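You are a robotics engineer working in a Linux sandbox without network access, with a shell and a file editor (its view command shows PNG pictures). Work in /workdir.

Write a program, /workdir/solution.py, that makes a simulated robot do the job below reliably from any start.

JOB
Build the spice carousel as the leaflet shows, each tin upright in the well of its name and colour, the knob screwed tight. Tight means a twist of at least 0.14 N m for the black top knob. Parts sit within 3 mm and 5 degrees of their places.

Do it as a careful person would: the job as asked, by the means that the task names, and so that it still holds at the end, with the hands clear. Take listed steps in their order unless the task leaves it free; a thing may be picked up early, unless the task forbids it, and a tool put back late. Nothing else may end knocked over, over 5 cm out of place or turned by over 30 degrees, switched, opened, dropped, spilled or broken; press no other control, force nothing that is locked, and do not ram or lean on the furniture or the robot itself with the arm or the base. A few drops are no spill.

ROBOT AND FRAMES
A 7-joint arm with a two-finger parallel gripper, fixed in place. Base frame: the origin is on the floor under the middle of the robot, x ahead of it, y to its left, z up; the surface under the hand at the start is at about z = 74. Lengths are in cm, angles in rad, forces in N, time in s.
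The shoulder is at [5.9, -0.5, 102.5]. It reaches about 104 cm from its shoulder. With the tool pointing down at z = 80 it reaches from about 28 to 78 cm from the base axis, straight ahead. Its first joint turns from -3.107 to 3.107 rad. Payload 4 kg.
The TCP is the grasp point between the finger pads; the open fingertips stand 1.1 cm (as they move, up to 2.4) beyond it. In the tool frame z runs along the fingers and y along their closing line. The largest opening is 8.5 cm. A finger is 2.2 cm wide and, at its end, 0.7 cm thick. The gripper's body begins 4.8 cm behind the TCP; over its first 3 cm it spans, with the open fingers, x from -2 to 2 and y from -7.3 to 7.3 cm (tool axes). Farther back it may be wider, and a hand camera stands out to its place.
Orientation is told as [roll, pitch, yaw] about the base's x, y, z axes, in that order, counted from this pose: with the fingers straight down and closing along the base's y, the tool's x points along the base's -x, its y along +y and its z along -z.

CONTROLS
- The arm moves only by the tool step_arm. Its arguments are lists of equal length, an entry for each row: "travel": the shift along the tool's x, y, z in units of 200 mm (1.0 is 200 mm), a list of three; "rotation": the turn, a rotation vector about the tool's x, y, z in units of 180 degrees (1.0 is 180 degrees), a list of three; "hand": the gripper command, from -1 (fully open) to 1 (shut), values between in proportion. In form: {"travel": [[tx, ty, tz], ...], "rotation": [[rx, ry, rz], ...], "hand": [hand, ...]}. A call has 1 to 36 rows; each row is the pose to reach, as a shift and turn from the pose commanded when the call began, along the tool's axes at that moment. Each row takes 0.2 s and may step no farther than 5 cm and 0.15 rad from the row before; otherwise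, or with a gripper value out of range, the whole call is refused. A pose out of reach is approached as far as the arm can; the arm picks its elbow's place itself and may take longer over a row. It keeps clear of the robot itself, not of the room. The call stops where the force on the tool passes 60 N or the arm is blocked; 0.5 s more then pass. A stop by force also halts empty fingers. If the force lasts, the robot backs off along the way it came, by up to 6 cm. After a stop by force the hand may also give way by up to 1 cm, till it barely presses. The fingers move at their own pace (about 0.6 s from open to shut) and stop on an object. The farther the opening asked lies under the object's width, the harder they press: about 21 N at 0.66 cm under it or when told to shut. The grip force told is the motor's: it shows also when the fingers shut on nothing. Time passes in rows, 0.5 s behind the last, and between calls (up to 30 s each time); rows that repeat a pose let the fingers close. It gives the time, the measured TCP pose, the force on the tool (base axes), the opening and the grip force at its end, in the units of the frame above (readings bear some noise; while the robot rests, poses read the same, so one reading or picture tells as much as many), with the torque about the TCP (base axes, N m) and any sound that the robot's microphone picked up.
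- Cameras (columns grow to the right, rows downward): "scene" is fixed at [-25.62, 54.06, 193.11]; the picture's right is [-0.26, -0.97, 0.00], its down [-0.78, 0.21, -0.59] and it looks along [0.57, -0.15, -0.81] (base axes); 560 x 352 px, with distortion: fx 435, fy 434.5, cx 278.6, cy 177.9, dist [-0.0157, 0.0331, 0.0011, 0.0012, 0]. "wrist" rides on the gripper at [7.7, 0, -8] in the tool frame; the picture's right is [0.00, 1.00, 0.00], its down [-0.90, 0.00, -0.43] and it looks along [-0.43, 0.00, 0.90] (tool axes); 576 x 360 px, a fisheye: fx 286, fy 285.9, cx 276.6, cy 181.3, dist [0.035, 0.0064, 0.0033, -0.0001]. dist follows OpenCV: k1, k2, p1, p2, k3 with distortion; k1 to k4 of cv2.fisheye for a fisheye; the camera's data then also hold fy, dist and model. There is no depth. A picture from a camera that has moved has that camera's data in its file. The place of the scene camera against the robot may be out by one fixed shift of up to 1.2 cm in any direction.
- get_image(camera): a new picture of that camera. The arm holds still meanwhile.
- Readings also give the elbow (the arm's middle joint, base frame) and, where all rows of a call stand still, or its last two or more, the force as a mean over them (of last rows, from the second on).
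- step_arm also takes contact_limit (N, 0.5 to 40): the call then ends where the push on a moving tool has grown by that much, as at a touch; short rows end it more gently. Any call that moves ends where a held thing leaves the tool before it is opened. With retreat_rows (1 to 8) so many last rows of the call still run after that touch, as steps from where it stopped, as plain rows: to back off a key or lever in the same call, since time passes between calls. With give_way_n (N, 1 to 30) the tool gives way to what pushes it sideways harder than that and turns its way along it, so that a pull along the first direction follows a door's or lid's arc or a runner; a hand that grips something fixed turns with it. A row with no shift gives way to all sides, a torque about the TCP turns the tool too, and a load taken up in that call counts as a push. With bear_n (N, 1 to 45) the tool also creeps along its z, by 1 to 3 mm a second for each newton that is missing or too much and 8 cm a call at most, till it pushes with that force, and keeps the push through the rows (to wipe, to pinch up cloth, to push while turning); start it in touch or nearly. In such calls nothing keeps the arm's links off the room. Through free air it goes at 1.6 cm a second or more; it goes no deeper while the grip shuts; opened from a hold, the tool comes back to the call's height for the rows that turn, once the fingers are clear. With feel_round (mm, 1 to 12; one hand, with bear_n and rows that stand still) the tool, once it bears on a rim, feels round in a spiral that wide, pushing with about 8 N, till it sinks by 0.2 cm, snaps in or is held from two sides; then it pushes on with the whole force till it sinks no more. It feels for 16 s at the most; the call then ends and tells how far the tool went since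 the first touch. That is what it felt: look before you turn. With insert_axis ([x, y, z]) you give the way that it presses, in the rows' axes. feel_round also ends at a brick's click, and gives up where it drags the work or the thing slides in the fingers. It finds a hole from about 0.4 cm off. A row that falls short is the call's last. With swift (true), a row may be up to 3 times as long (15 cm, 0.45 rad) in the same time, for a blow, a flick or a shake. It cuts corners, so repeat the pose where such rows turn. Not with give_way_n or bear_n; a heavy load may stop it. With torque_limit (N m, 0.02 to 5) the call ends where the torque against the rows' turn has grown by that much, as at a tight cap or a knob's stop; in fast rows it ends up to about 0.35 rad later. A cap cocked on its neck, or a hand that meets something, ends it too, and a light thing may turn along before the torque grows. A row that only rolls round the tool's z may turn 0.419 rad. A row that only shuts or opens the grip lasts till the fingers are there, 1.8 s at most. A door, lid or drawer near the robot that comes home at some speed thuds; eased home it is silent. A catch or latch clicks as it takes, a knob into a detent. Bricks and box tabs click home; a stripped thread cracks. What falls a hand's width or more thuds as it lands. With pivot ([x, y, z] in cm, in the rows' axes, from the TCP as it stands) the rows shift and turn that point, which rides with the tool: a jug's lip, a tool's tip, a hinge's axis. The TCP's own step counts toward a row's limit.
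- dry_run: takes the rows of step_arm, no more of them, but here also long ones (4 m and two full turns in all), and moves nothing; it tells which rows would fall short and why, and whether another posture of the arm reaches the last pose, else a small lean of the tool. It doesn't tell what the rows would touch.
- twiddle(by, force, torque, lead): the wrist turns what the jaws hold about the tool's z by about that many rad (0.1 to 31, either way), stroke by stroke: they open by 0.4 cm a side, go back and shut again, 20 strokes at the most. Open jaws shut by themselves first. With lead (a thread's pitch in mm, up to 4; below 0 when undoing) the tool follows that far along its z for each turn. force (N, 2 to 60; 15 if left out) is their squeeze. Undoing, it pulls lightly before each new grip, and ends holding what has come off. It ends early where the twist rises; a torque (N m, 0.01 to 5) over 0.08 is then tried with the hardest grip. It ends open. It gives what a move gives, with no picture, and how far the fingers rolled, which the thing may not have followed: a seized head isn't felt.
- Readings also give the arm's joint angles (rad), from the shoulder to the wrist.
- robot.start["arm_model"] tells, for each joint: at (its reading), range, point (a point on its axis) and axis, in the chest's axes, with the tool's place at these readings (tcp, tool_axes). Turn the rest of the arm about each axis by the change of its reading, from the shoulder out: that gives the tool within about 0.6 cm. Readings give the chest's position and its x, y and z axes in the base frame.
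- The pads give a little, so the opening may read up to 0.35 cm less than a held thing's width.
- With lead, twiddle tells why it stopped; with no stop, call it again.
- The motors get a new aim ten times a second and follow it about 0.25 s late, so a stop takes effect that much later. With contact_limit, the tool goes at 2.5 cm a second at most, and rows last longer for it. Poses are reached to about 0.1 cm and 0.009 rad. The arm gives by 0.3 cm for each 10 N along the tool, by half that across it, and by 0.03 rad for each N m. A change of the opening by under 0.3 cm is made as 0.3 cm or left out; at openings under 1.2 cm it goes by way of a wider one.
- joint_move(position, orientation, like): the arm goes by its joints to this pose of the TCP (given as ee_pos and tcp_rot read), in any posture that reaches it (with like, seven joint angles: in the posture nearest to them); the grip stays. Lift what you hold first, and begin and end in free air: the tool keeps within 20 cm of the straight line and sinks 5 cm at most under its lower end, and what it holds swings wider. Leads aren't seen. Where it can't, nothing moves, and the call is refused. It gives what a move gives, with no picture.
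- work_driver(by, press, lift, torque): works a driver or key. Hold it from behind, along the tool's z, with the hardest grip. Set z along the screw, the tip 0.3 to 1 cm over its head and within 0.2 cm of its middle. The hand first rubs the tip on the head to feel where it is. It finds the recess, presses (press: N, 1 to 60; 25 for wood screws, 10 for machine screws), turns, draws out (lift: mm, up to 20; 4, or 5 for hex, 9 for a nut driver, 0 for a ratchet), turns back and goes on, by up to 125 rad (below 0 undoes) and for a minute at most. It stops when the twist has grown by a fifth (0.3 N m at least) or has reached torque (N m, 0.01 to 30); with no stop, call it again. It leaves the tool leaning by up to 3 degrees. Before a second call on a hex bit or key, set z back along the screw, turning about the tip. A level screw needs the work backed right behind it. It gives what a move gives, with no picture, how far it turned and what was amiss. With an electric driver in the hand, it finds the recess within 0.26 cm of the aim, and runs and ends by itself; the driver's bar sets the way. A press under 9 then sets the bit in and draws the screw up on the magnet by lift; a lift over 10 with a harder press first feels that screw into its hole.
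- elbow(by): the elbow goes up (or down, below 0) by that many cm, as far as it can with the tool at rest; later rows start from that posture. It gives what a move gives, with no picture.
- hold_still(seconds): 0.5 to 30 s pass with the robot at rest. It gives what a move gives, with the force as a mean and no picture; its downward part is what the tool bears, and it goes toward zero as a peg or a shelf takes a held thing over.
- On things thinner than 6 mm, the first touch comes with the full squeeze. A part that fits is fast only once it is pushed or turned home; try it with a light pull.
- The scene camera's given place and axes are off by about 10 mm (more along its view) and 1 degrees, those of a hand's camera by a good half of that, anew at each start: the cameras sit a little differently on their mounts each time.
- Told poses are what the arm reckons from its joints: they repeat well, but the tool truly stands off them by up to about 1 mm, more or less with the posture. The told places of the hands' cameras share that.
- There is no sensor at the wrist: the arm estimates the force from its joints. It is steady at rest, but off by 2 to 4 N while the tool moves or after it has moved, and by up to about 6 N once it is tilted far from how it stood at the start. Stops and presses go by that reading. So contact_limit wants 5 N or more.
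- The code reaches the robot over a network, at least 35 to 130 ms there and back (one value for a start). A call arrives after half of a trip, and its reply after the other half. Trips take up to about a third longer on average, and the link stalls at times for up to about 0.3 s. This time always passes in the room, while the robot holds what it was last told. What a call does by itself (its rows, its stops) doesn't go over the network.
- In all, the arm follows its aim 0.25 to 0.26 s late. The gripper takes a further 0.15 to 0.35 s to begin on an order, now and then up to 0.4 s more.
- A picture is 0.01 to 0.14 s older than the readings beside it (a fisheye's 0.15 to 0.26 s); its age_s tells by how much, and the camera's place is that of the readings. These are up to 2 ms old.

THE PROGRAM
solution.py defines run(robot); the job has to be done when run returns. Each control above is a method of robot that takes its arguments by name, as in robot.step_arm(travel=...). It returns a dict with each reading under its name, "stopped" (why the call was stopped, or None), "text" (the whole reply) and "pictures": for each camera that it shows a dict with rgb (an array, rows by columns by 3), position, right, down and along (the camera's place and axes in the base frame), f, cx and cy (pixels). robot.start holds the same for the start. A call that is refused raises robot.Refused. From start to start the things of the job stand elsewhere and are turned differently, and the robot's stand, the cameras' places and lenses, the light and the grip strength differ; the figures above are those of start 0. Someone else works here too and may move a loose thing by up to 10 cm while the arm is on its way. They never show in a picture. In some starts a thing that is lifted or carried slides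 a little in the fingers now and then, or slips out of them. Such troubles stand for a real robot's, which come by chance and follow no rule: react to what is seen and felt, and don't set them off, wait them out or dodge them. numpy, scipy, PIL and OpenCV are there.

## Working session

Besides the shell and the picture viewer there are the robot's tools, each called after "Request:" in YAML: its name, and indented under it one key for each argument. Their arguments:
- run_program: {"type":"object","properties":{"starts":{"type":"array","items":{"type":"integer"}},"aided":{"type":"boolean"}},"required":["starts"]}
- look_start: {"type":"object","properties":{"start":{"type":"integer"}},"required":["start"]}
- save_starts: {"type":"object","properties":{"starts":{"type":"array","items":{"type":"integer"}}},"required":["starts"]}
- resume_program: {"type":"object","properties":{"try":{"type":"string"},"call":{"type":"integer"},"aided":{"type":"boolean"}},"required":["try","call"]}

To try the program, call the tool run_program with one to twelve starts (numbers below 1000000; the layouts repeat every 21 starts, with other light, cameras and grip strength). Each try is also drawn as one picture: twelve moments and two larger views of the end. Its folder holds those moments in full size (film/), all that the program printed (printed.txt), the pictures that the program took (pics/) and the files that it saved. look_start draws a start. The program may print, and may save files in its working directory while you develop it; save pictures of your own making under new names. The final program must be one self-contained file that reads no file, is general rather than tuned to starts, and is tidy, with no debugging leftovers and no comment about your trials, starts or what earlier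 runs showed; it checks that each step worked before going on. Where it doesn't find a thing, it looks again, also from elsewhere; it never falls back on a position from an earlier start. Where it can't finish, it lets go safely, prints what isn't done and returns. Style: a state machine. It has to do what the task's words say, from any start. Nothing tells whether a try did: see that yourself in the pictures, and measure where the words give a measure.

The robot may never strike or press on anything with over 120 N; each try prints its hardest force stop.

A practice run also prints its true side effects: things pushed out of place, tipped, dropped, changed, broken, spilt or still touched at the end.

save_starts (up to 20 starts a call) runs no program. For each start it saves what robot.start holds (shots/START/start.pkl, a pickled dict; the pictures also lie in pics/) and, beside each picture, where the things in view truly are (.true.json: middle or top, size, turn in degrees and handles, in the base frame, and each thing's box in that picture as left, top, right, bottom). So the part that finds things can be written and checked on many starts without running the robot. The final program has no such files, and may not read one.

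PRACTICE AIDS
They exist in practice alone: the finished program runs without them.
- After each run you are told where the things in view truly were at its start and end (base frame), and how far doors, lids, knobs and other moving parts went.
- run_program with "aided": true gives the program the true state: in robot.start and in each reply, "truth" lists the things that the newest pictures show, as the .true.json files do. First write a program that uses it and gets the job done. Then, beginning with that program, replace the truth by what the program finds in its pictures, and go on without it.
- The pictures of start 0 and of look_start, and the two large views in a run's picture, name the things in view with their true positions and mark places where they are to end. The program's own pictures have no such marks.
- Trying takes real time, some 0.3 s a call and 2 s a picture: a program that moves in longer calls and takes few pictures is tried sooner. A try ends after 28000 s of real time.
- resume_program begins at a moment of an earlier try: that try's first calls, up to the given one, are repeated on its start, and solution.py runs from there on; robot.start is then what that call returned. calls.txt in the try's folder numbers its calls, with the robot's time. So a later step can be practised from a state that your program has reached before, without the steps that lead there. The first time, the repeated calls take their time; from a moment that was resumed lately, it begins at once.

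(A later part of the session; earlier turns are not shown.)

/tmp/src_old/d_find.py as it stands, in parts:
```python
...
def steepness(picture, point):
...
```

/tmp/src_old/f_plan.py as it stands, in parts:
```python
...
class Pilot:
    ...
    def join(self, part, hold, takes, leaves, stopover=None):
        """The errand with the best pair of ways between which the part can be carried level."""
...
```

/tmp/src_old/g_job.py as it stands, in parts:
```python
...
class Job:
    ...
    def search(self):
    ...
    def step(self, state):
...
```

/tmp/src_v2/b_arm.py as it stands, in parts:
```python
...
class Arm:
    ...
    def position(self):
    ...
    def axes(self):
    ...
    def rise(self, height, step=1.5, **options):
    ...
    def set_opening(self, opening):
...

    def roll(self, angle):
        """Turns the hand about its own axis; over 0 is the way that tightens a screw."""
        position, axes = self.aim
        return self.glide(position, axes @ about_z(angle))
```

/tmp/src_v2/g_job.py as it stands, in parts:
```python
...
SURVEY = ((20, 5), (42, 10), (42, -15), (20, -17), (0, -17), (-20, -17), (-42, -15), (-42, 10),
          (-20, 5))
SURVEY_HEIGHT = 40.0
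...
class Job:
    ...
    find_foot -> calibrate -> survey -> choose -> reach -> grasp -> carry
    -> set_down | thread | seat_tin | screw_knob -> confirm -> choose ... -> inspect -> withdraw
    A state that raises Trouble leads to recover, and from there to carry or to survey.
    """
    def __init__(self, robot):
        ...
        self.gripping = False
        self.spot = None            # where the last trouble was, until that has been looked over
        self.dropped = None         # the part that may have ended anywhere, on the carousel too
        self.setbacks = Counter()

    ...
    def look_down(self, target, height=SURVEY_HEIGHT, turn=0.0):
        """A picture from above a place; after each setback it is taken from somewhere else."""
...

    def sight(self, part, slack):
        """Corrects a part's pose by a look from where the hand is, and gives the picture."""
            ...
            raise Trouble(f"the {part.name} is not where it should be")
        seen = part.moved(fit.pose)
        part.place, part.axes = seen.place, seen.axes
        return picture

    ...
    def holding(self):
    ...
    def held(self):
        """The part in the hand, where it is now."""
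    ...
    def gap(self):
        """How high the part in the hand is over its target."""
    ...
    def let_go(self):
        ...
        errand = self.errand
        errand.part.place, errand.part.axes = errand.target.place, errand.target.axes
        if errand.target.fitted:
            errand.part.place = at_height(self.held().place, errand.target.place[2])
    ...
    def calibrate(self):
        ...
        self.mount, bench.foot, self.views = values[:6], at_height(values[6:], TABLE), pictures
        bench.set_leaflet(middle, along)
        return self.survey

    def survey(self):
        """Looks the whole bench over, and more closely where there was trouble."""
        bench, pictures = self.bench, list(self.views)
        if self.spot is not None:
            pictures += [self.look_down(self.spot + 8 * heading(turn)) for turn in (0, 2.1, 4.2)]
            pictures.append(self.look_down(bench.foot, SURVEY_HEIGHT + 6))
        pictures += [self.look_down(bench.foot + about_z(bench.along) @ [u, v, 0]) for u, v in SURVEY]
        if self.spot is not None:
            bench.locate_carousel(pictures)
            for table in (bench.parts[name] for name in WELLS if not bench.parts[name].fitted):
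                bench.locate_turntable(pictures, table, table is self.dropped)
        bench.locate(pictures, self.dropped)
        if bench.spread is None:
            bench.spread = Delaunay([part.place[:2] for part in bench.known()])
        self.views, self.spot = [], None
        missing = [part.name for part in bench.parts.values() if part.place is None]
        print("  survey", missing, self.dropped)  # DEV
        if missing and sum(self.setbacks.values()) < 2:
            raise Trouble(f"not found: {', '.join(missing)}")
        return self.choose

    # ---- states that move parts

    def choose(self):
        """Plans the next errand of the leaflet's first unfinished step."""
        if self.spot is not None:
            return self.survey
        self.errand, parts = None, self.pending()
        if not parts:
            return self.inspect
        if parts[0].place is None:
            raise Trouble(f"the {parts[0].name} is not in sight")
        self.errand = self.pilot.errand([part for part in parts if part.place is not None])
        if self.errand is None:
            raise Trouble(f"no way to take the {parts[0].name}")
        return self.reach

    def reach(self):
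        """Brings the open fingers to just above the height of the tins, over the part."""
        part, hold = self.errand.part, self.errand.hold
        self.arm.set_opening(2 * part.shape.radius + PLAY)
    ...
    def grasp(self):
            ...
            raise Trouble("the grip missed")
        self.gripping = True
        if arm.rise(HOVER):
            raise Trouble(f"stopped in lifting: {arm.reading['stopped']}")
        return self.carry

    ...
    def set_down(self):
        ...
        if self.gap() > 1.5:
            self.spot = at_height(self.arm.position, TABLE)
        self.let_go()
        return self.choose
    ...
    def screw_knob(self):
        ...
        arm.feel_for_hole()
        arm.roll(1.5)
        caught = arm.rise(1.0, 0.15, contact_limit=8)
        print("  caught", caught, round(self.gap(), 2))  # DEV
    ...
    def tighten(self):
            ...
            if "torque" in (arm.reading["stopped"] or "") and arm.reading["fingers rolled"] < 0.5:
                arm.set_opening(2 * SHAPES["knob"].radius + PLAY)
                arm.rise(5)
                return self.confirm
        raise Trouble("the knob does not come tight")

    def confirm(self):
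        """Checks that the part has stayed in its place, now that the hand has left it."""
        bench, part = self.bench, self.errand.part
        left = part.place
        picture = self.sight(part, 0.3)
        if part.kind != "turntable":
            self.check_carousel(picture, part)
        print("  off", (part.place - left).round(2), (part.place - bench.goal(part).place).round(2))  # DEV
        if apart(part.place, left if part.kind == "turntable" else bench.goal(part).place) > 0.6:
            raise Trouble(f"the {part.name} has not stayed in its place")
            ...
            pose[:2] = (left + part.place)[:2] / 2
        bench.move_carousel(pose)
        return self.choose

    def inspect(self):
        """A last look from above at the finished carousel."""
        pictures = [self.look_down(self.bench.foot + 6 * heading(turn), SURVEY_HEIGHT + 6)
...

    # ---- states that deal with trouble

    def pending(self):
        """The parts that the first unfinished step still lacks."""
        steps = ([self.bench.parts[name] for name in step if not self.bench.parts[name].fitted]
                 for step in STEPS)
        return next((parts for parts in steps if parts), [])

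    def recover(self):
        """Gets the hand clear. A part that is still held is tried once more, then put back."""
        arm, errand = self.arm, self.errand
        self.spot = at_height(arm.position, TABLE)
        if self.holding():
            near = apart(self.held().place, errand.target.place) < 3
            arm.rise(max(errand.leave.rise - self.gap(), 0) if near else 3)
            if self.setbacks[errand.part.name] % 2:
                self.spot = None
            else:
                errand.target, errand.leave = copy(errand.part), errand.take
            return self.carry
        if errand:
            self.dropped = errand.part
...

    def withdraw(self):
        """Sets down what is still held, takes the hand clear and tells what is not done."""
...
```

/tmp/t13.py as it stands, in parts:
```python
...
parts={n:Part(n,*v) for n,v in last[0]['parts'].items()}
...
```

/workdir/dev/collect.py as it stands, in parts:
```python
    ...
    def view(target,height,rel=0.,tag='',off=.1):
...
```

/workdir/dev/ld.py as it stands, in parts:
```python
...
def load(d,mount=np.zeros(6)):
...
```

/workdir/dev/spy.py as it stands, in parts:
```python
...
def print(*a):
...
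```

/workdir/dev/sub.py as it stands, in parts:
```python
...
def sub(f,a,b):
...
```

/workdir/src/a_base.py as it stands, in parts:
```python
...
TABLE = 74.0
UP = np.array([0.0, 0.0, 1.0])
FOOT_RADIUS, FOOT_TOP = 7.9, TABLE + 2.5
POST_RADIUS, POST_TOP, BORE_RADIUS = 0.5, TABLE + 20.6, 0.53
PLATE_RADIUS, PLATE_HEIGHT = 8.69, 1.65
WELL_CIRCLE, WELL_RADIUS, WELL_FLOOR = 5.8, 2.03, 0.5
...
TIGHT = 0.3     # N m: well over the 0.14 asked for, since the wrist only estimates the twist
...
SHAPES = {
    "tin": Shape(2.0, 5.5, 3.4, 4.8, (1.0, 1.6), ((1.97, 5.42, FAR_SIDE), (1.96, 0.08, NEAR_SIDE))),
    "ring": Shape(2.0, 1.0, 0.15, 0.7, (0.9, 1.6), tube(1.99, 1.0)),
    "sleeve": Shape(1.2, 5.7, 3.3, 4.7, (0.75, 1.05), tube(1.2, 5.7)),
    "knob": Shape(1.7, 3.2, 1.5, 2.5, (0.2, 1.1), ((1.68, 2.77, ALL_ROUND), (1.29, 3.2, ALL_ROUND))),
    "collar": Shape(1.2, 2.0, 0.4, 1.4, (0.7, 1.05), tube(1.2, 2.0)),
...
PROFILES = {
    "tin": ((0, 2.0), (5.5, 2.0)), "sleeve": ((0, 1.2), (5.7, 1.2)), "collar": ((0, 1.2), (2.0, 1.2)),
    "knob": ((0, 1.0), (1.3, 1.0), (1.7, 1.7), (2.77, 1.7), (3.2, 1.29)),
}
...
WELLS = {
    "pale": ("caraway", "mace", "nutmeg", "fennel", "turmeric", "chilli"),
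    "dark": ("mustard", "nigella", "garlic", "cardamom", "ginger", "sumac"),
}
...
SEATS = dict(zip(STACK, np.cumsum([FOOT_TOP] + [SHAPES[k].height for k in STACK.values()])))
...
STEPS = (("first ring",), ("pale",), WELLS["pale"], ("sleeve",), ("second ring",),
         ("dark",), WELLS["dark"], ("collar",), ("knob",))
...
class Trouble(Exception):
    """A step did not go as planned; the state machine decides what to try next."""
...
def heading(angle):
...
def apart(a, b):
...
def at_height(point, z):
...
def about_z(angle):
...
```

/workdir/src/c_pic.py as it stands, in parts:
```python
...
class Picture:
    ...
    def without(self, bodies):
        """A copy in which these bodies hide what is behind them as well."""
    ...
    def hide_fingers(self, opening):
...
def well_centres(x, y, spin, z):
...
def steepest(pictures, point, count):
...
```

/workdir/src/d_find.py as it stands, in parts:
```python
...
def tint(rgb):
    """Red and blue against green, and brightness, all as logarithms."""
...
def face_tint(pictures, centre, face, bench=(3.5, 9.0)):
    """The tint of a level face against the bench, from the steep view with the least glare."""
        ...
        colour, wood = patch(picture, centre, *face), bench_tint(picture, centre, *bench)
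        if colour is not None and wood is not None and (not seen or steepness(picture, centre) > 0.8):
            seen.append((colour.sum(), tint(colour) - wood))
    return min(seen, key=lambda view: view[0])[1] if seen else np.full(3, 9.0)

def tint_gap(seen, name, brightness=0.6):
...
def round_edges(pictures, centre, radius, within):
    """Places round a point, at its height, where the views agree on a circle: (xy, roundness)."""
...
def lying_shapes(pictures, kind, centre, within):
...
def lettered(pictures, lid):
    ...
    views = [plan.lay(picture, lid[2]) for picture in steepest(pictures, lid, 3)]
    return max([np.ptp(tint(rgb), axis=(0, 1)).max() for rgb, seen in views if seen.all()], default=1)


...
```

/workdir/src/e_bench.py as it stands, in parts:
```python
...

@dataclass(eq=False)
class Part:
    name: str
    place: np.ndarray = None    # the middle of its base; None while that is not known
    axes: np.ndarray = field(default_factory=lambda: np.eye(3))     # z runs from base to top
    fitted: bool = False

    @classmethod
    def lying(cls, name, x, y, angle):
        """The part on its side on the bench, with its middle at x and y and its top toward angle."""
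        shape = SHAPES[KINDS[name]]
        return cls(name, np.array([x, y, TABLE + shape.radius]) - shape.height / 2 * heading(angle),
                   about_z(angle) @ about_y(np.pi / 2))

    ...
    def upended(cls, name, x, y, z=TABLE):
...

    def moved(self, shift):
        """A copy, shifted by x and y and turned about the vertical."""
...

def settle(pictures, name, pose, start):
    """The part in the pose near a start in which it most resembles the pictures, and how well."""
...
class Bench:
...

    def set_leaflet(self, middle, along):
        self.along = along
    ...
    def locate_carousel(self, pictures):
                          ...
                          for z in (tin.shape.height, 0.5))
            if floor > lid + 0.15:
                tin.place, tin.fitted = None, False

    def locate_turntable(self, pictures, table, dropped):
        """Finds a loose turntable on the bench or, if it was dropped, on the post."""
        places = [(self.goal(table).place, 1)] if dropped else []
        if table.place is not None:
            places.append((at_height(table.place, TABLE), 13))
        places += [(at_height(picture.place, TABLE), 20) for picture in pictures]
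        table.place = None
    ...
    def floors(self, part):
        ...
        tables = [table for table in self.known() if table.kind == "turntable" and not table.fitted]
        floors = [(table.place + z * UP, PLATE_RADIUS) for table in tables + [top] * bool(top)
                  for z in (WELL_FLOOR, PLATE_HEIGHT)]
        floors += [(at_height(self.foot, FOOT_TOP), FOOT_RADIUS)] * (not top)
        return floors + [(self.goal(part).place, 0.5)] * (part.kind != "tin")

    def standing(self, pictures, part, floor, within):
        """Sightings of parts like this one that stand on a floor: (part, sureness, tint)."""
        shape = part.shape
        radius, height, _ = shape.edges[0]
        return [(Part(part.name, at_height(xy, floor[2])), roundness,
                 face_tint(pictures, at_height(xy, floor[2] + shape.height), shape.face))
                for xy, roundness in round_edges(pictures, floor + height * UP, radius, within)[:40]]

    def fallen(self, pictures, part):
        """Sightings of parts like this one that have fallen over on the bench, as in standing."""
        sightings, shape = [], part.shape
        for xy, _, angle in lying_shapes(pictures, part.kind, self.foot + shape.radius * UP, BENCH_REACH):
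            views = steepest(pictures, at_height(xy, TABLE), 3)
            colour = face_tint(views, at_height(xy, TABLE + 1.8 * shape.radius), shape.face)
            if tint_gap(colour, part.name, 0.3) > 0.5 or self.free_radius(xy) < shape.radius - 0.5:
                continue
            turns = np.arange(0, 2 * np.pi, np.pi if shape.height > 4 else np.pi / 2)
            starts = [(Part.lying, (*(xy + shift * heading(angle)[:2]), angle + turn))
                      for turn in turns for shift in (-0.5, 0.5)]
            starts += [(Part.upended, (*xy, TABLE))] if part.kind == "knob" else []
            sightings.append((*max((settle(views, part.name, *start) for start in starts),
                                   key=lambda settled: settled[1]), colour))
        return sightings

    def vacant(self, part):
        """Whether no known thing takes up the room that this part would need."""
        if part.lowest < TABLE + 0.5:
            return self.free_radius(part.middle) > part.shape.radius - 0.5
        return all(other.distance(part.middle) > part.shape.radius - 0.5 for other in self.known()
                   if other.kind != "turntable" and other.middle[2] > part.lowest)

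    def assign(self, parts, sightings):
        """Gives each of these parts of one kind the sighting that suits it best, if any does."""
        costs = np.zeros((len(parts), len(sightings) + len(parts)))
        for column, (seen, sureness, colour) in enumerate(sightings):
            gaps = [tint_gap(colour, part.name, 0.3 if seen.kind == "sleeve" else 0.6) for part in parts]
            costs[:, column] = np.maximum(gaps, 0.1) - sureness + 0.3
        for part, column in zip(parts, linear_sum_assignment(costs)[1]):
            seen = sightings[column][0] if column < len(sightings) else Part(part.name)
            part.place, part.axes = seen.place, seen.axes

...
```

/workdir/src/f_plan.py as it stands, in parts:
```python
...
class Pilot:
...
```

View /workdir/v/a.png

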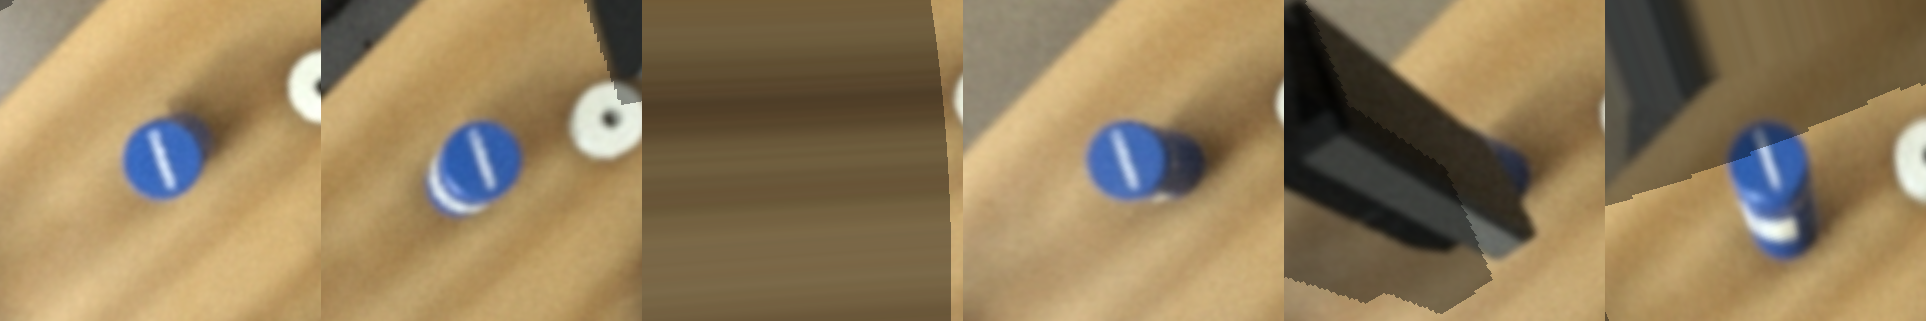

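```bash
cd /workdir; python3 - <<'E'
exec(open('/workdir/dev/sub.py').read())
sub('g_job.py','''        bench.set_leaflet(middle, along)
        return self.survey''','''        bench.set_leaflet(middle, along)
        for picture in pictures:
            picture.hide_fingers(self.arm.opening)
        return self.survey''')
sub('d_find.py','(not seen or steepness(picture, centre) > 0.8)','(not seen or steepness(picture, centre) > 0.85)')
sub('d_find.py','return min(seen, key=lambda view: view[0])[1] if seen','return min(seen[:3], key=lambda view: view[0])[1] if seen')
sub('d_find.py','''    return max([np.ptp(tint(rgb), axis=(0, 1)).max() for rgb, seen in views if seen.all()], default=1)
''','''    ranges = [np.ptp(tint(rgb), axis=(0, 1)).max() for rgb, seen in views if seen.all()]
    print("  lettered", np.round(ranges, 2))  # DEV
    return max(ranges, default=1) > 0.15
''')
s=open('/workdir/src/e_bench.py').read(); a=s.index('    def standing('); 
s=s[:a]+'''    def standing(self, pictures, part, floor, within):
        """Sightings of parts like this one that stand on a floor."""
        shape = part.shape
        radius, height, _ = shape.edges[0]
        return [Sighting(Part(part.name, at_height(xy, floor[2])), roundness,
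                         face_tint(pictures, at_height(xy, floor[2] + shape.height), shape.face))
                for xy, roundness in round_edges(pictures, floor + height * UP, radius, within)[:40]]

    def fallen(self, pictures, part):
        """Sightings of parts like this one that have fallen over on the bench."""
        sightings, shape = [], part.shape
        for xy, _, angle in lying_shapes(pictures, part.kind, self.foot + shape.radius * UP, BENCH_REACH):
            views = steepest(pictures, at_height(xy, TABLE), 3)
            colour = face_tint(views, at_height(xy, TABLE + 1.8 * shape.radius), shape.face)
            if tint_gap(colour, part.name, 0.3) > 0.7 or self.free_radius(xy) < shape.radius - 0.5:
                continue
            turns = np.arange(0, 2 * np.pi, np.pi if shape.height > 4 else np.pi / 2)
            starts = [(Part.lying, (*(xy + shift * heading(angle)[:2]), angle + turn))
                      for turn in turns for shift in (-0.5, 0.5)]
            starts += [(Part.upended, (*xy, TABLE))] if part.kind == "knob" else []
            seen, likeness = max((settle(views, part.name, *start) for start in starts),
                                 key=lambda settled: settled[1])
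            plain = at_height(seen.place + seen.axes[:, 2], 2 * seen.middle[2] - TABLE)
            sightings.append(Sighting(seen, likeness - 0.15, face_tint(views, plain, (0.1, 0.6))))
            if len(sightings) == 30:
                break
        return sightings

    def vacant(self, part):
        """Whether no known thing takes up the room that this part would need."""
        if part.lowest < TABLE + 0.3:
            return self.free_radius(part.middle) > part.shape.radius - 0.5
        return all(other.distance(part.middle) > part.shape.radius - 0.5 for other in self.known()
                   if other.kind != "turntable" and other.middle[2] > part.lowest)

    def assign(self, parts, sightings):
        """Gives each of these parts of one kind the sighting that suits it best, if any does."""
        costs = np.zeros((len(parts), len(sightings) + len(parts)))
        for column, sighting in enumerate(sightings):
            costs[:, column] = [-sighting.suits(part.name) for part in parts]
        for part, column in zip(parts, linear_sum_assignment(costs)[1]):
            seen = sightings[column].part if column < len(sightings) else Part(part.name)
            part.place, part.axes = seen.place, seen.axes

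    def locate(self, pictures, suspect=None):
        """Finds the small loose parts: where they were, or else standing anywhere on the bench.
        The suspect may have been dropped, so it is also sought fallen over and on other parts."""
        loose = [part for part in self.parts.values() if not part.fitted and part.kind != "turntable"]
        for part in loose:
            if part is suspect or not part.upright:
                part.place = None
            elif part.place is not None:
                self.assign([part], self.standing(pictures, part, part.place, 1.0))
        for kind in SHAPES:
            lost = [part for part in loose if part.kind == kind and part.place is None]
            if not lost:
                continue
            views = [picture.without(self.bodies()) for picture in pictures]
            sightings = self.standing(views, lost[0], self.foot, BENCH_REACH)
            for part in lost if self.spread else ():
                sightings += [seen for floor in self.floors(part) for seen in self.standing(views, part, *floor)]
                sightings += self.fallen(views, part) if kind in PROFILES else []
            self.assign(lost, [sighting for sighting in sightings if self.vacant(sighting.part)])
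'''
open('/workdir/src/e_bench.py','w').write(s)
E
```

```text
(no output)
```

```bash
cd /workdir; python3 - <<'E'
exec(open('/workdir/dev/sub.py').read())
s=open('/workdir/src/e_bench.py').read(); a=s.index('    def locate(self, pictures'); 
s=s[:a]+'''    def search(self, pictures, parts):
        """Seeks lost parts of one kind all over the bench. Once the work has begun, they may also
        have fallen over or have come down on other parts."""
        part, views = parts[0], [picture.without(self.bodies()) for picture in pictures]
        sightings = self.standing(views, part, self.foot, BENCH_REACH)
        if self.spread:
            sightings += [seen for floor in self.floors(part) for seen in self.standing(views, part, *floor)]
            sightings += self.fallen(views, parts) if part.kind in PROFILES else []
        self.assign(parts, [sighting for sighting in sightings if self.vacant(sighting.part)])
        for tin in parts if self.spread and part.kind == "tin" else ():
            if tin.place is not None and tin.upright and not lettered(views, tin.place + tin.shape.height * UP):
                tin.put(Part.upended(tin.name, *tin.place))

    def locate(self, pictures):
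        """Finds the small loose parts: where they stood, or else wherever they may be."""
        loose = [part for part in self.parts.values() if not part.fitted and part.kind != "turntable"]
        for part in loose:
            if part.place is not None:
                self.assign([part], self.standing(pictures, part, part.place, 1.0) if part.upright else [])
        for kind in SHAPES:
            lost = [part for part in loose if part.kind == kind and part.place is None]
            if lost:
                self.search(pictures, lost)
        for part in self.pending():
            if part.place is not None and part.kind != "knob":
                part.fitted = bool(np.linalg.norm(part.place - self.goal(part).place) < 0.5)
'''
open('/workdir/src/e_bench.py','w').write(s)
sub('e_bench.py','''    def fallen(self, pictures, part):
        """Sightings of parts like this one that have fallen over on the bench."""
        sightings, shape = [], part.shape
''','''    def fallen(self, pictures, parts):
        """Sightings of parts like these that have fallen over on the bench."""
        sightings, part, shape = [], parts[0], parts[0].shape
''')
sub('e_bench.py','''            if tint_gap(colour, part.name, 0.3) > 0.7 or self.free_radius(xy) < shape.radius - 0.5:
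''','''            if (min(tint_gap(colour, other.name, 0.3) for other in parts) > 0.7
                    or self.free_radius(xy) < shape.radius - 0.5):
''')
sub('e_bench.py','''            seen = sightings[column].part if column < len(sightings) else Part(part.name)
            part.place, part.axes = seen.place, seen.axes
''','''            part.put(sightings[column].part if column < len(sightings) else Part(part.name))
''')
sub('e_bench.py','''    def moved(self, shift):''','''    def put(self, like):
        self.place, self.axes = like.place, like.axes

    def moved(self, shift):''')
sub('e_bench.py','''def settle(''','''@dataclass
class Sighting:
    part: Part
    sureness: float
    tint: np.ndarray

    def suits(self, name):
        """Over 0 if this may well be the part of that name. Brightness tells little of a sheen."""
        matt = self.part.upright and self.part.kind != "sleeve"
        return self.sureness - 0.3 - max(tint_gap(self.tint, name, 0.6 if matt else 0.3), 0.1)


def settle(''')
sub('e_bench.py','''    def set_leaflet(''','''    def pending(self):
        """The parts that the leaflet's first unfinished step still lacks."""
        steps = ([self.parts[name] for name in step if not self.parts[name].fitted] for step in STEPS)
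        return next((parts for parts in steps if parts), [])

    def set_leaflet(''')
sub('e_bench.py','''    def locate_turntable(self, pictures, table, dropped):
        """Finds a loose turntable on the bench or, if it was dropped, on the post."""
        places = [(self.goal(table).place, 1)] if dropped else []
        if table.place is not None:
            places.append((at_height(table.place, TABLE), 13))
''','''    def locate_turntable(self, pictures, table):
        """Finds a turntable that is not known to be fitted: on the bench, or on the post after all."""
        places = [] if table.place is None else [(at_height(table.place, TABLE), 13)]
        places += [(self.goal(table).place, 1)] if table in self.pending() else []
''')
sub('e_bench.py','''        floors = [(table.place + z * UP, PLATE_RADIUS) for table in tables + [top] * bool(top)
                  for z in (WELL_FLOOR, PLATE_HEIGHT)]
        floors += [(at_height(self.foot, FOOT_TOP), FOOT_RADIUS)] * (not top)
        return floors + [(self.goal(part).place, 0.5)] * (part.kind != "tin")
''','''        floors = [] if top else [(at_height(self.foot, FOOT_TOP), FOOT_RADIUS)]
        for table in tables + ([top] if top else []):
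            floors.append((table.place + PLATE_HEIGHT * UP, PLATE_RADIUS))
            floors += [(well, 0.9) for well in well_centres(*table.place[:2], table.spin,
                                                            table.place[2] + WELL_FLOOR)]
        return floors + ([(self.goal(part).place, 0.8)] if part in self.pending() else [])
''')
# ---- job
sub('g_job.py','''        self.spot = None            # where the last trouble was, until that has been looked over
        self.dropped = None         # the part that may have ended anywhere, on the carousel too
''','''        self.doubts = []            # places where there was trouble, until they are looked over
''')
sub('g_job.py','''        seen = part.moved(fit.pose)
        part.place, part.axes = seen.place, seen.axes
        return picture''','''        part.put(part.moved(fit.pose))
        return picture''')
sub('g_job.py','''        errand.part.place, errand.part.axes = errand.target.place, errand.target.axes
''','''        errand.part.put(errand.target)
''')
s=open('/workdir/src/g_job.py').read(); a=s.index('    def survey('); b=s.index('    def reach(')
s=s[:a]+'''    def survey(self):
        """Looks the whole bench over; after trouble also the carousel and the places in doubt."""
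        bench, pictures = self.bench, list(self.views)
        pictures += [self.look_down(place) for place in self.doubts]
        pictures += [self.look_down(bench.foot + about_z(bench.along) @ [u, v, 0]) for u, v in SURVEY]
        if self.doubts:
            pictures += self.look_at_carousel()
            for table in (bench.parts[name] for name in WELLS if not bench.parts[name].fitted):
                bench.locate_turntable(pictures, table)
            bench.locate_carousel(pictures)
        bench.locate(pictures)
        self.views, self.doubts = [], []
        missing = [part.name for part in bench.parts.values() if part.place is None]
        print("  survey", missing, [(p.name, p.place, p.axes[:, 2]) for p in bench.known() if not p.upright or p in bench.pending()])  # DEV
        if missing and self.setbacks["bench"] < 2:
            raise Trouble(f"not found: {', '.join(missing)}")
        bench.spread = bench.spread or Delaunay([part.place[:2] for part in bench.known()])
        return self.choose

    def inspect(self):
        """Checks from above that the wells of the top tier are all filled."""
        self.errand = None
        self.bench.locate_carousel(self.look_at_carousel())
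        if any(part.kind == "tin" for part in self.bench.pending()):
            raise Trouble("a well is empty")
        return self.choose

    # ---- states that move parts

    def choose(self):
        """Plans the next errand of the leaflet's first unfinished step."""
        self.errand, parts = None, self.bench.pending()
        if not parts:
            return self.withdraw
        if self.doubts:
            return self.survey
        self.errand = self.pilot.errand([part for part in parts if part.place is not None])
        if self.errand is None:
            raise Trouble(f"the {parts[0].name} is out of sight or out of reach")
        return self.reach

'''+s[b:]
a=s.index('    def inspect(self):\n        """A last look'); b=s.index('    def withdraw(')
s=s[:a]+'''    # ---- states that deal with trouble

    def recover(self):
        """Gets the hand clear. A part that is still held is tried once more, then put back."""
        arm, errand = self.arm, self.errand
        if self.holding():
            near = apart(self.held().place, errand.target.place) < 3
            arm.rise(max(errand.leave.rise - self.gap(), 0) if near else 3)
            if self.setbacks[errand.part.name] % 2 == 0:
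                errand.target, errand.leave = copy(errand.part), errand.take
                self.doubts = [errand.part.place]
            return self.carry
        if errand:
            arm.set_opening(max(arm.opening, 2 * errand.part.shape.radius) + SLACK)
        self.doubts = [errand.part.place if errand else arm.position]
        self.errand, self.gripping = None, False
        near_post = self.bench.foot is not None and apart(arm.position, self.bench.foot) < 15
        arm.rise(max((POST_TOP + 8 if near_post else TABLE + 14) - arm.position[2], 0))
        return self.survey if self.mount.any() else self.find_foot

'''+s[b:]
open('/workdir/src/g_job.py','w').write(s)
sub('g_job.py','''    def sight(self, part, slack):''','''    def look_at_carousel(self):
        return [self.look_down(self.bench.foot + 6 * heading(turn), SURVEY_HEIGHT + 6)
                for turn in (0, 2.1, 4.2)]

    def sight(self, part, slack):''')
sub('g_job.py','''            self.spot = at_height(self.arm.position, TABLE)
''','''            self.doubts = [self.arm.position]
''')
sub('g_job.py','''        self.gripping = True
        if arm.rise(HOVER):''','''        self.gripping = True
        if part.kind == "knob" and apart(part.place, self.bench.foot) < 1:
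            return self.screw_knob
        if arm.rise(HOVER):''')
sub('g_job.py','''        bench.move_carousel(pose)
        return self.choose
''','''        bench.move_carousel(pose)
        self.setbacks["bench"] = 0
        tier_done = part.kind == "tin" and bench.pending()[0].kind != "tin"
        return self.inspect if tier_done or part.kind == "knob" else self.choose
''')
sub('g_job.py','''        arm.roll(1.5)
''','''        arm.roll(1.5, torque_limit=2 * TIGHT)
''')
sub('b_arm.py','''    def roll(self, angle):''','''    def roll(self, angle, **options):''')
sub('b_arm.py','axes @ about_z(angle))','axes @ about_z(angle), **options)')
sub('g_job.py','''                arm.set_opening(2 * SHAPES["knob"].radius + PLAY)
                arm.rise(5)
                return self.confirm
        raise Trouble("the knob does not come tight")
''','''                break
        else:
            raise Trouble("the knob does not come tight")
        left = self.errand.hold.held(self.errand.part, arm.position, arm.axes).place[2] - SEATS["knob"]
        print("  knob left", round(left, 2))  # DEV
        if left > 0.5:
            raise Trouble("the knob has jammed short of its seat")
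        arm.set_opening(2 * SHAPES["knob"].radius + PLAY)
        arm.rise(5)
        return self.confirm
''')
sub('g_job.py','''    -> set_down | thread | seat_tin | screw_knob -> confirm -> choose ... -> inspect -> withdraw
''','''    -> set_down | thread | seat_tin | screw_knob -> tighten
    -> confirm -> (inspect) -> choose ... -> withdraw
''')
sub('e_bench.py','''            if floor > lid + 0.15:''','''            print("  well", tin.name, round(lid, 2), round(floor, 2))  # DEV
            if floor > lid + 0.15:''')
E
grep -n "twiddle" runs/022_start3/log.txt | cut -c1-330; grep -n -B3 "caught" runs/022_start3/log.txt | cut -c1-200
cat > dev/h_right.py <<'E'

# experiment: go on from a state in which parts lie about, with their places forgotten
_once=[1]
def _HOOK(j,state):
    if _once:
        _once.pop()
        for p in j.bench.known():
            if not p.upright: print('was',p.name,p.place,p.axes[:,2]); p.place=None; p.axes=np.eye(3)
        j.errand=None; j.doubts=[j.bench.foot]; return j.survey
    return False
E
python3 - <<'E'
import pickle
M=pickle.load(open('/workdir/runs/024_start3/meta.pkl','rb')); print([(n,s[1]) for n,s in M['states'].items()][-4:])
E
sed -n 235,245p runs/024_start3/calls.txt; grep -n "#23[5-9]\|#24[0-5]" runs/024_start3/log.txt | cut -c1-120
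```

```text
481:   #490 twiddle {'by': 25, 'force': 20, 'torque': 0.3, 'lead': 1.5} t876 [43.25 19.82 98.17] F [2.  0.6 0.5] gap 5.08 mean force: [2.04, 0.57, 0.49] | fingers rolled: 14.835 | strokes: 6
482:   #491 twiddle {'by': 25, 'force': 20, 'torque': 0.3, 'lead': 1.5} t939 [43.24 19.84 98.01] F [1.6 0.5 1.2] gap 5.05 mean force: [1.61, 0.59, 1.21] | fingers rolled: 12.566 | strokes: 5
483:   #492 twiddle {'by': 25, 'force': 20, 'torque': 0.3, 'lead': 1.5} t995 [43.25 19.85 97.84] F [ 1.2  0.8 -0.1] gap 4.97 mean force: [1.11, 0.75, 0.01] | fingers rolled: 8.762 | strokes: 5 | stopped: the twist at the wrist rose to the torque asked for
484:   #493 twiddle {'by': 25, 'force': 20, 'torque': 0.3, 'lead': 1.5} t1007 [43.27 19.87 97.88] F [ 0.9  0.6 -0.2] gap 5.05 mean force: [0.91, 0.59, -0.1] | fingers rolled: 0.035 | strokes: 2 | stopped: the twist at the wrist rose to the torque asked for
476-   #485 step_arm {'contact_limit': 6} t796 [43.22 19.81 98.35] F [2.  0.9 2.2] gap 3.4 stopped in row 7: TOUCH
477-   #486 step_arm {'bear_n': 8, 'feel_round': 5} t803 [43.19 19.79 98.33] F [2.7 1.5 0.5] gap 3.4 mean force: [1.12, -0.02, 9.19] | the tool went since the first touch: [-0.03, -0.02, -0.02] | stop
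478-   #488 step_arm {'contact_limit': 8} t808 [43.22 19.82 98.29] F [ 1.7  1.6 -0.3] gap 3.4 stopped in row 5: TOUCH
479:  caught stopped in row 5: the force on the tool changed by as much as was asked; the commanded pose now lies on the row's line, as far along as the tool got 0.7
[(235, 'grasp'), (241, 'carry'), (247, 'set_down'), (250, 'choose')]
235 457.0 s get_image
236 458.1 s step_arm
237 461.0 s step_arm
238 461.9 s step_arm
239 462.0 s get_image
240 463.5 s step_arm
241 465.5 s step_arm
242 466.6 s joint_move
243 469.8 s joint_move
244 473.2 s joint_move
245 474.4 s joint_move
235:   #235 picture
237:== grasp after #235 ('knob', 60, 'ferry') 376s
238:   #237 step_arm {'contact_limit': 7} t461 [36.84  5.54 77.1 ] F [0.  1.2 2.9] gap 4.81 
239:   #239 picture
241:== carry after #241 ('knob', 60, 'ferry') 381s
242:   #242 joint_move  t467 [36.74  5.38 88.1 ] F [-0.6  1.4 -0.2] gap 3.4 
243:   #243 joint_move  t470 [44.98 -2.17 83.88] F [-1.3  2.   1.4] gap 3.4 
244:   #244 joint_move  t473 [57.88 -8.89 88.06] F [-0.2  0.2 -0.4] gap 3.4 
245:   #245 joint_move  t474 [57.82 -8.86 85.01] F [0.6 0.4 0.9] gap 3.4 
```

```bash
cd /workdir; ls; wc -l src/*; cat dev/build.py; cat dev/h_right.py; cat src/a_base.py src/b_arm.py
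```

```text
dev
pics
runs
shots
solution.py
src
start0
v
  133 src/a_base.py
  146 src/b_arm.py
  264 src/c_pic.py
  219 src/d_find.py
  318 src/e_bench.py
  265 src/f_plan.py
  393 src/g_job.py
 1738 total
"""build.py final | dev [hook.py] [--resume RUN CALL]"""
import sys,glob,pickle,zlib,base64
src=''.join(open(f).read() for f in sorted(glob.glob('/workdir/src/*.py')))
a=sys.argv[1:]
if a[0]=='dev':
    src=src.replace('state = state()\n','state = self.step(state)\n')
    src+=open('/workdir/dev/spy.py').read()
    if '--resume' in a:
        i=a.index('--resume'); st=pickle.load(open(f'/workdir/runs/{a[i+1]}/meta.pkl','rb'))['states'][int(a[i+2])]
        print('resume in state',st[1]); src+='\n_RESUME=%r\n'%base64.b64encode(zlib.compress(pickle.dumps(st))).decode(); a=a[:i]
    for h in a[1:]: src+='\n'+open(h).read()
else: src=''.join(l for l in src.splitlines(True) if not l.rstrip().endswith('# DEV'))
open('/workdir/solution.py','w').write(src); compile(src,'solution.py','exec')

# experiment: go on from a state in which parts lie about, with their places forgotten
_once=[1]
def _HOOK(j,state):
    if _once:
        _once.pop()
        for p in j.bench.known():
            if not p.upright: print('was',p.name,p.place,p.axes[:,2]); p.place=None; p.axes=np.eye(3)
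        j.errand=None; j.doubts=[j.bench.foot]; return j.survey
    return False
"""Builds the spice carousel in the leaflet's order. Lengths are in cm, angles in rad."""
from collections import Counter
from copy import copy
from dataclasses import dataclass, field, replace
from itertools import product

import cv2
import numpy as np
from scipy import ndimage
from scipy.optimize import least_squares, linear_sum_assignment, minimize
from scipy.spatial import Delaunay
from scipy.spatial.transform import Rotation

# ---------------------------------------------------------------- the kit

TABLE = 74.0
UP = np.array([0.0, 0.0, 1.0])
FOOT_RADIUS, FOOT_TOP = 7.9, TABLE + 2.5
POST_RADIUS, POST_TOP, BORE_RADIUS = 0.5, TABLE + 20.6, 0.53
PLATE_RADIUS, PLATE_HEIGHT = 8.69, 1.65
WELL_CIRCLE, WELL_RADIUS, WELL_FLOOR = 5.8, 2.03, 0.5
LEAFLET_WIDTH, LEAFLET_SETBACK, LEAFLET_HEIGHT = 42.5, 15.5, 26.5
THREAD_PITCH, THREAD_LENGTH = 0.15, 0.9
TIGHT = 0.3     # N m: well over the 0.14 asked for, since the wrist only estimates the twist

# Which part of a circle shows as a clean edge from above.
NEAR_SIDE, FAR_SIDE, ALL_ROUND = 1, -1, 0


@dataclass(frozen=True)
class Shape:
    radius: float       # of the cylinder that the fingers take
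    height: float
    tips: float         # height of the fingertips over the part's base in a grasp
    contact: float      # height of the middle of the contact
    face: tuple         # the radii between which its top shows its colour
    edges: tuple        # radius, height and side of each circular edge; the first outlines the top


def tube(radius, height):
    return ((radius, height - 0.02, FAR_SIDE), (radius, 0.02, NEAR_SIDE),
            (BORE_RADIUS, height, ALL_ROUND))


SHAPES = {
    "tin": Shape(2.0, 5.5, 3.4, 4.8, (1.0, 1.6), ((1.97, 5.42, FAR_SIDE), (1.96, 0.08, NEAR_SIDE))),
    "ring": Shape(2.0, 1.0, 0.15, 0.7, (0.9, 1.6), tube(1.99, 1.0)),
    "sleeve": Shape(1.2, 5.7, 3.3, 4.7, (0.75, 1.05), tube(1.2, 5.7)),
    "knob": Shape(1.7, 3.2, 1.5, 2.5, (0.2, 1.1), ((1.68, 2.77, ALL_ROUND), (1.29, 3.2, ALL_ROUND))),
    "collar": Shape(1.2, 2.0, 0.4, 1.4, (0.7, 1.05), tube(1.2, 2.0)),
    "turntable": Shape(1.25, 3.6, 1.85, 2.9, (0.75, 1.05), ((PLATE_RADIUS, PLATE_HEIGHT, FAR_SIDE),)),
}

# The parts that can fall over, as heights and radii.
PROFILES = {
    "tin": ((0, 2.0), (5.5, 2.0)), "sleeve": ((0, 1.2), (5.7, 1.2)), "collar": ((0, 1.2), (2.0, 1.2)),
    "knob": ((0, 1.0), (1.3, 1.0), (1.7, 1.7), (2.77, 1.7), (3.2, 1.29)),
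}

# The wells of each turntable, clockwise as seen from above.
WELLS = {
    "pale": ("caraway", "mace", "nutmeg", "fennel", "turmeric", "chilli"),
    "dark": ("mustard", "nigella", "garlic", "cardamom", "ginger", "sumac"),
}

TINS = WELLS["pale"] + WELLS["dark"]

# What goes on the post, from the foot up, and the leaflet's order of work.
STACK = {"first ring": "ring", "pale": "turntable", "sleeve": "sleeve", "second ring": "ring",
         "dark": "turntable", "collar": "collar", "knob": "knob"}
KINDS = {**STACK, **dict.fromkeys(TINS, "tin")}
SEATS = dict(zip(STACK, np.cumsum([FOOT_TOP] + [SHAPES[k].height for k in STACK.values()])))
SEATS["knob"] = POST_TOP - THREAD_LENGTH
STEPS = (("first ring",), ("pale",), WELLS["pale"], ("sleeve",), ("second ring",),
         ("dark",), WELLS["dark"], ("collar",), ("knob",))

# The tint of each part's top against that of the bench round it.
TINTS = {
    "caraway": (-0.64, 0.85, -0.29), "mace": (0.35, -0.47, -0.16), "nutmeg": (0.08, 0.06, -0.36),
    "fennel": (-0.8, -0.19, -0.38), "turmeric": (-0.07, -0.86, 0.05), "chilli": (0.87, 0.25, -0.45),
    "mustard": (-0.23, 0.36, 0.07), "nigella": (-0.2, 0.34, -0.8), "garlic": (-0.21, 0.32, 0.48),
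    "cardamom": (-1.05, 0.36, -0.23), "ginger": (0.18, 0.45, 0.29), "sumac": (0.13, 1.0, -0.21),
    "first ring": (-0.21, 0.32, 0.48), "second ring": (-0.21, 0.32, 0.48),
    "sleeve": (-0.2, 0.3, -0.12), "collar": (0.02, -0.5, -0.52), "knob": (-0.21, 0.35, -0.88),
}


class Trouble(Exception):
    """A step did not go as planned; the state machine decides what to try next."""


def wrap(angle):
    return (angle + np.pi) % (2 * np.pi) - np.pi


def heading(angle):
    angle = np.asarray(angle, float)
    return np.stack([np.cos(angle), np.sin(angle), np.zeros_like(angle)], -1)


def bearing(vector):
    return np.arctan2(vector[1], vector[0])


def apart(a, b):
    return float(np.hypot(a[0] - b[0], a[1] - b[1]))


def at_height(point, z):
    return np.array([point[0], point[1], z], float)


def about_z(angle):
    c, s = np.cos(angle), np.sin(angle)
    return np.array([[c, -s, 0], [s, c, 0], [0, 0, 1.0]])


def about_y(angle):
    c, s = np.cos(angle), np.sin(angle)
    return np.array([[c, 0, s], [0, 1.0, 0], [-s, 0, c]])


def off_segment(points, start, end):
    span = end - start
    share = np.clip((points - start) @ span / (span @ span + 1e-9), 0, 1)
    return np.linalg.norm(points - start - share[:, None] * span, axis=1)


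def turn_between(a, b):
    """Rotation vector, in the axes of a, that takes a to b."""
    return Rotation.from_matrix(a.T @ b).as_rotvec()


# ---------------------------------------------------------------- the arm

AT_REST = np.diag([-1.0, 1.0, -1.0])
FULL_OPENING = 8.5
PAD_HALF_WIDTH = 1.1
CAMERA_PLACE = np.array([7.7, 0.0, -8.0])
CAMERA_TILT = np.radians(25.5)
LEFTMOST = 1.6      # the first joint turns no farther, because of the mast on the robot's stand


def hand_axes(yaw, lean):
    """Tool axes with level jaws. The camera's side faces yaw; with lean over 0 it is on top."""
    return about_z(yaw) @ about_y(-lean) @ np.diag([1.0, -1.0, -1.0])


def fingertip(opening):
    """How far the fingertips stand beyond the TCP; the fingers swing on parallel links."""
    return np.sqrt(5.7 ** 2 - (opening / 2 - 0.5) ** 2) - 3.2


class Arm:
    """Readings, kinematics and plain moves."""

    def __init__(self, robot):
        self.robot = robot
        self.command = -1.0
        self.note(robot.start)
        model = robot.start["arm_model"]
        joints = np.array(model["point"]) + robot.start["chest position"]
        tcp = np.array(model["tcp"]) + robot.start["chest position"]
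        self.shoulder = at_height(joints[0], joints[1, 2])
        self.upper_arm = np.linalg.norm(joints[3] - joints[1])
        self.forearm = np.linalg.norm(joints[5] - joints[3])
        self.hand_length = np.linalg.norm(tcp - joints[5])
        self.limits = np.array(model["range"]) + [0.15, -0.15]
        self.limits[0, 1] = LEFTMOST

    @property
    def position(self):
        return np.array(self.reading["ee_pos"], float)

    @property
    def axes(self):
        return Rotation.from_euler("xyz", self.reading["tcp_rot"]).as_matrix() @ AT_REST

    @property
    def opening(self):
        return self.reading["finger_gap"]

    @property
    def joints(self):
        return np.array(self.reading["joint angles"], float)

    def azimuth(self, point):
        return bearing(np.asarray(point)[:2] - self.shoulder[:2])

    def posture(self, position, axes, side=1):
        """Joint angles with the elbow upright and the wrist bent to a side; None near a limit."""
        a, b = self.upper_arm, self.forearm
        wrist = position - self.hand_length * axes[:, 2] - self.shoulder
        span = np.linalg.norm(wrist)
        bend = (span ** 2 - a * a - b * b) / (2 * a * b)
        if not -1 < bend < np.cos(0.3):
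            return None
        q1, q4 = bearing(wrist), np.arccos(bend)
        q2 = np.arccos(wrist[2] / span) - np.arctan2(b * np.sin(q4), a + b * bend)
        rest = (about_z(q1) @ about_y(q2 + q4)).T @ axes @ np.diag([-1.0, -1.0, 1.0])
        q5, q6 = -bearing(rest[:2, 2]), np.arccos(np.clip(rest[2, 2], -1, 1))
        q7 = -np.arctan2(rest[2, 1], -rest[2, 0])
        if side < 0:
            q5, q6, q7 = wrap(q5 + np.pi), -q6, wrap(q7 + np.pi)
        q = np.array([q1, q2, 0.0, q4, q5, q6, q7])
        within = np.all(q > self.limits[:, 0]) and np.all(q < self.limits[:, 1])
        return q if within and abs(q6) > 0.25 else None

    def pose_at(self, q):
        """TCP, tool axes and elbow at the given joint angles."""
        axes = about_z(q[0]) @ about_y(q[1])
        elbow = self.shoulder + self.upper_arm * axes[:, 2]
        axes = axes @ about_z(-q[2]) @ about_y(q[3])
        wrist = elbow + self.forearm * axes[:, 2]
        axes = axes @ about_z(-q[4]) @ about_y(q[5]) @ about_z(np.pi - q[6])
        return wrist + self.hand_length * axes[:, 2], axes, elbow

    def note(self, reading, aim=None):
        """Takes in a reply and tells why it stopped. Rows count from the pose last commanded."""
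        self.reading = reading
        reached = (aim and np.linalg.norm(aim[0] - self.position) < 0.16
                   and np.linalg.norm(turn_between(aim[1], self.axes)) < 0.013)
        self.aim = aim if reached else (self.position, self.axes)
        return reading["stopped"]

    def follow(self, poses, **options):
        """Runs through the poses as rows; tells whether the arm was stopped on the way."""
        origin, axes = self.aim
        return self.note(self.robot.step_arm(
            travel=[(axes.T @ (p - origin) / 20).tolist() for p, _ in poses],
            rotation=[(turn_between(axes, a) / np.pi).tolist() for _, a in poses],
            hand=[self.command] * len(poses), **options), poses[-1])

    def glide(self, position, axes=None, step=3.0, **options):
        """A straight move; tells whether the arm was stopped on the way."""
        origin, start = self.aim
        turn = np.zeros(3) if axes is None else turn_between(start, axes)
        rows = max(np.linalg.norm(position - origin) / step, np.linalg.norm(turn) / 0.12, 1)
        rows = min(int(np.ceil(rows)), 35)
        shares = list(np.arange(1, rows + 1) / rows) + [1.0]
        return self.follow([(origin + (position - origin) * share,
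                             start @ Rotation.from_rotvec(turn * share).as_matrix())
                            for share in shares], **options)

    def rise(self, height, step=1.5, **options):
        return self.glide(self.aim[0] + height * UP, step=step, **options)

    def swing(self, q, pose=None, start=None):
        """A move by the joints; tells whether it was stopped. The robot would choose its own way
        where this one bends far, so such a move goes in halves, as does one that is refused."""
        start = self.joints if start is None else start
        position, axes = pose or self.pose_at(q)[:2]
        angles = Rotation.from_matrix(axes @ AT_REST.T).as_euler("xyz")
        path = np.array([self.pose_at(via)[0] for via in np.linspace(start, q, 9)])
        sag = min(path[0, 2], path[-1, 2]) - path[:, 2].min()
        if off_segment(path, path[0], path[-1]).max() < 12 and sag < 3:
            try:
                return self.note(self.robot.joint_move(
                    position=position.tolist(), orientation=angles.tolist(), like=q.tolist()),
                    (position, axes))
            except self.robot.Refused:
                if np.abs(q - start).max() < 0.3:
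                    return self.glide(position, axes, contact_limit=10)
        middle = (start + q) / 2
        return self.swing(middle, None, start) or self.swing(q, pose, middle)

    def set_opening(self, opening):
        self.command = float(np.clip(1 - 2 * opening / FULL_OPENING, -1, 1))
        self.follow([self.aim] * 2)

    def feel_for_hole(self):
        """Bears down lightly and feels round until what the hand holds sinks in."""
        self.follow([self.aim] * 3, bear_n=8, feel_round=5, insert_axis=(-self.axes[2]).tolist())

    def roll(self, angle, **options):
        """Turns the hand about its own axis; over 0 is the way that tightens a screw."""
        position, axes = self.aim
        return self.glide(position, axes @ about_z(angle), **options)
```

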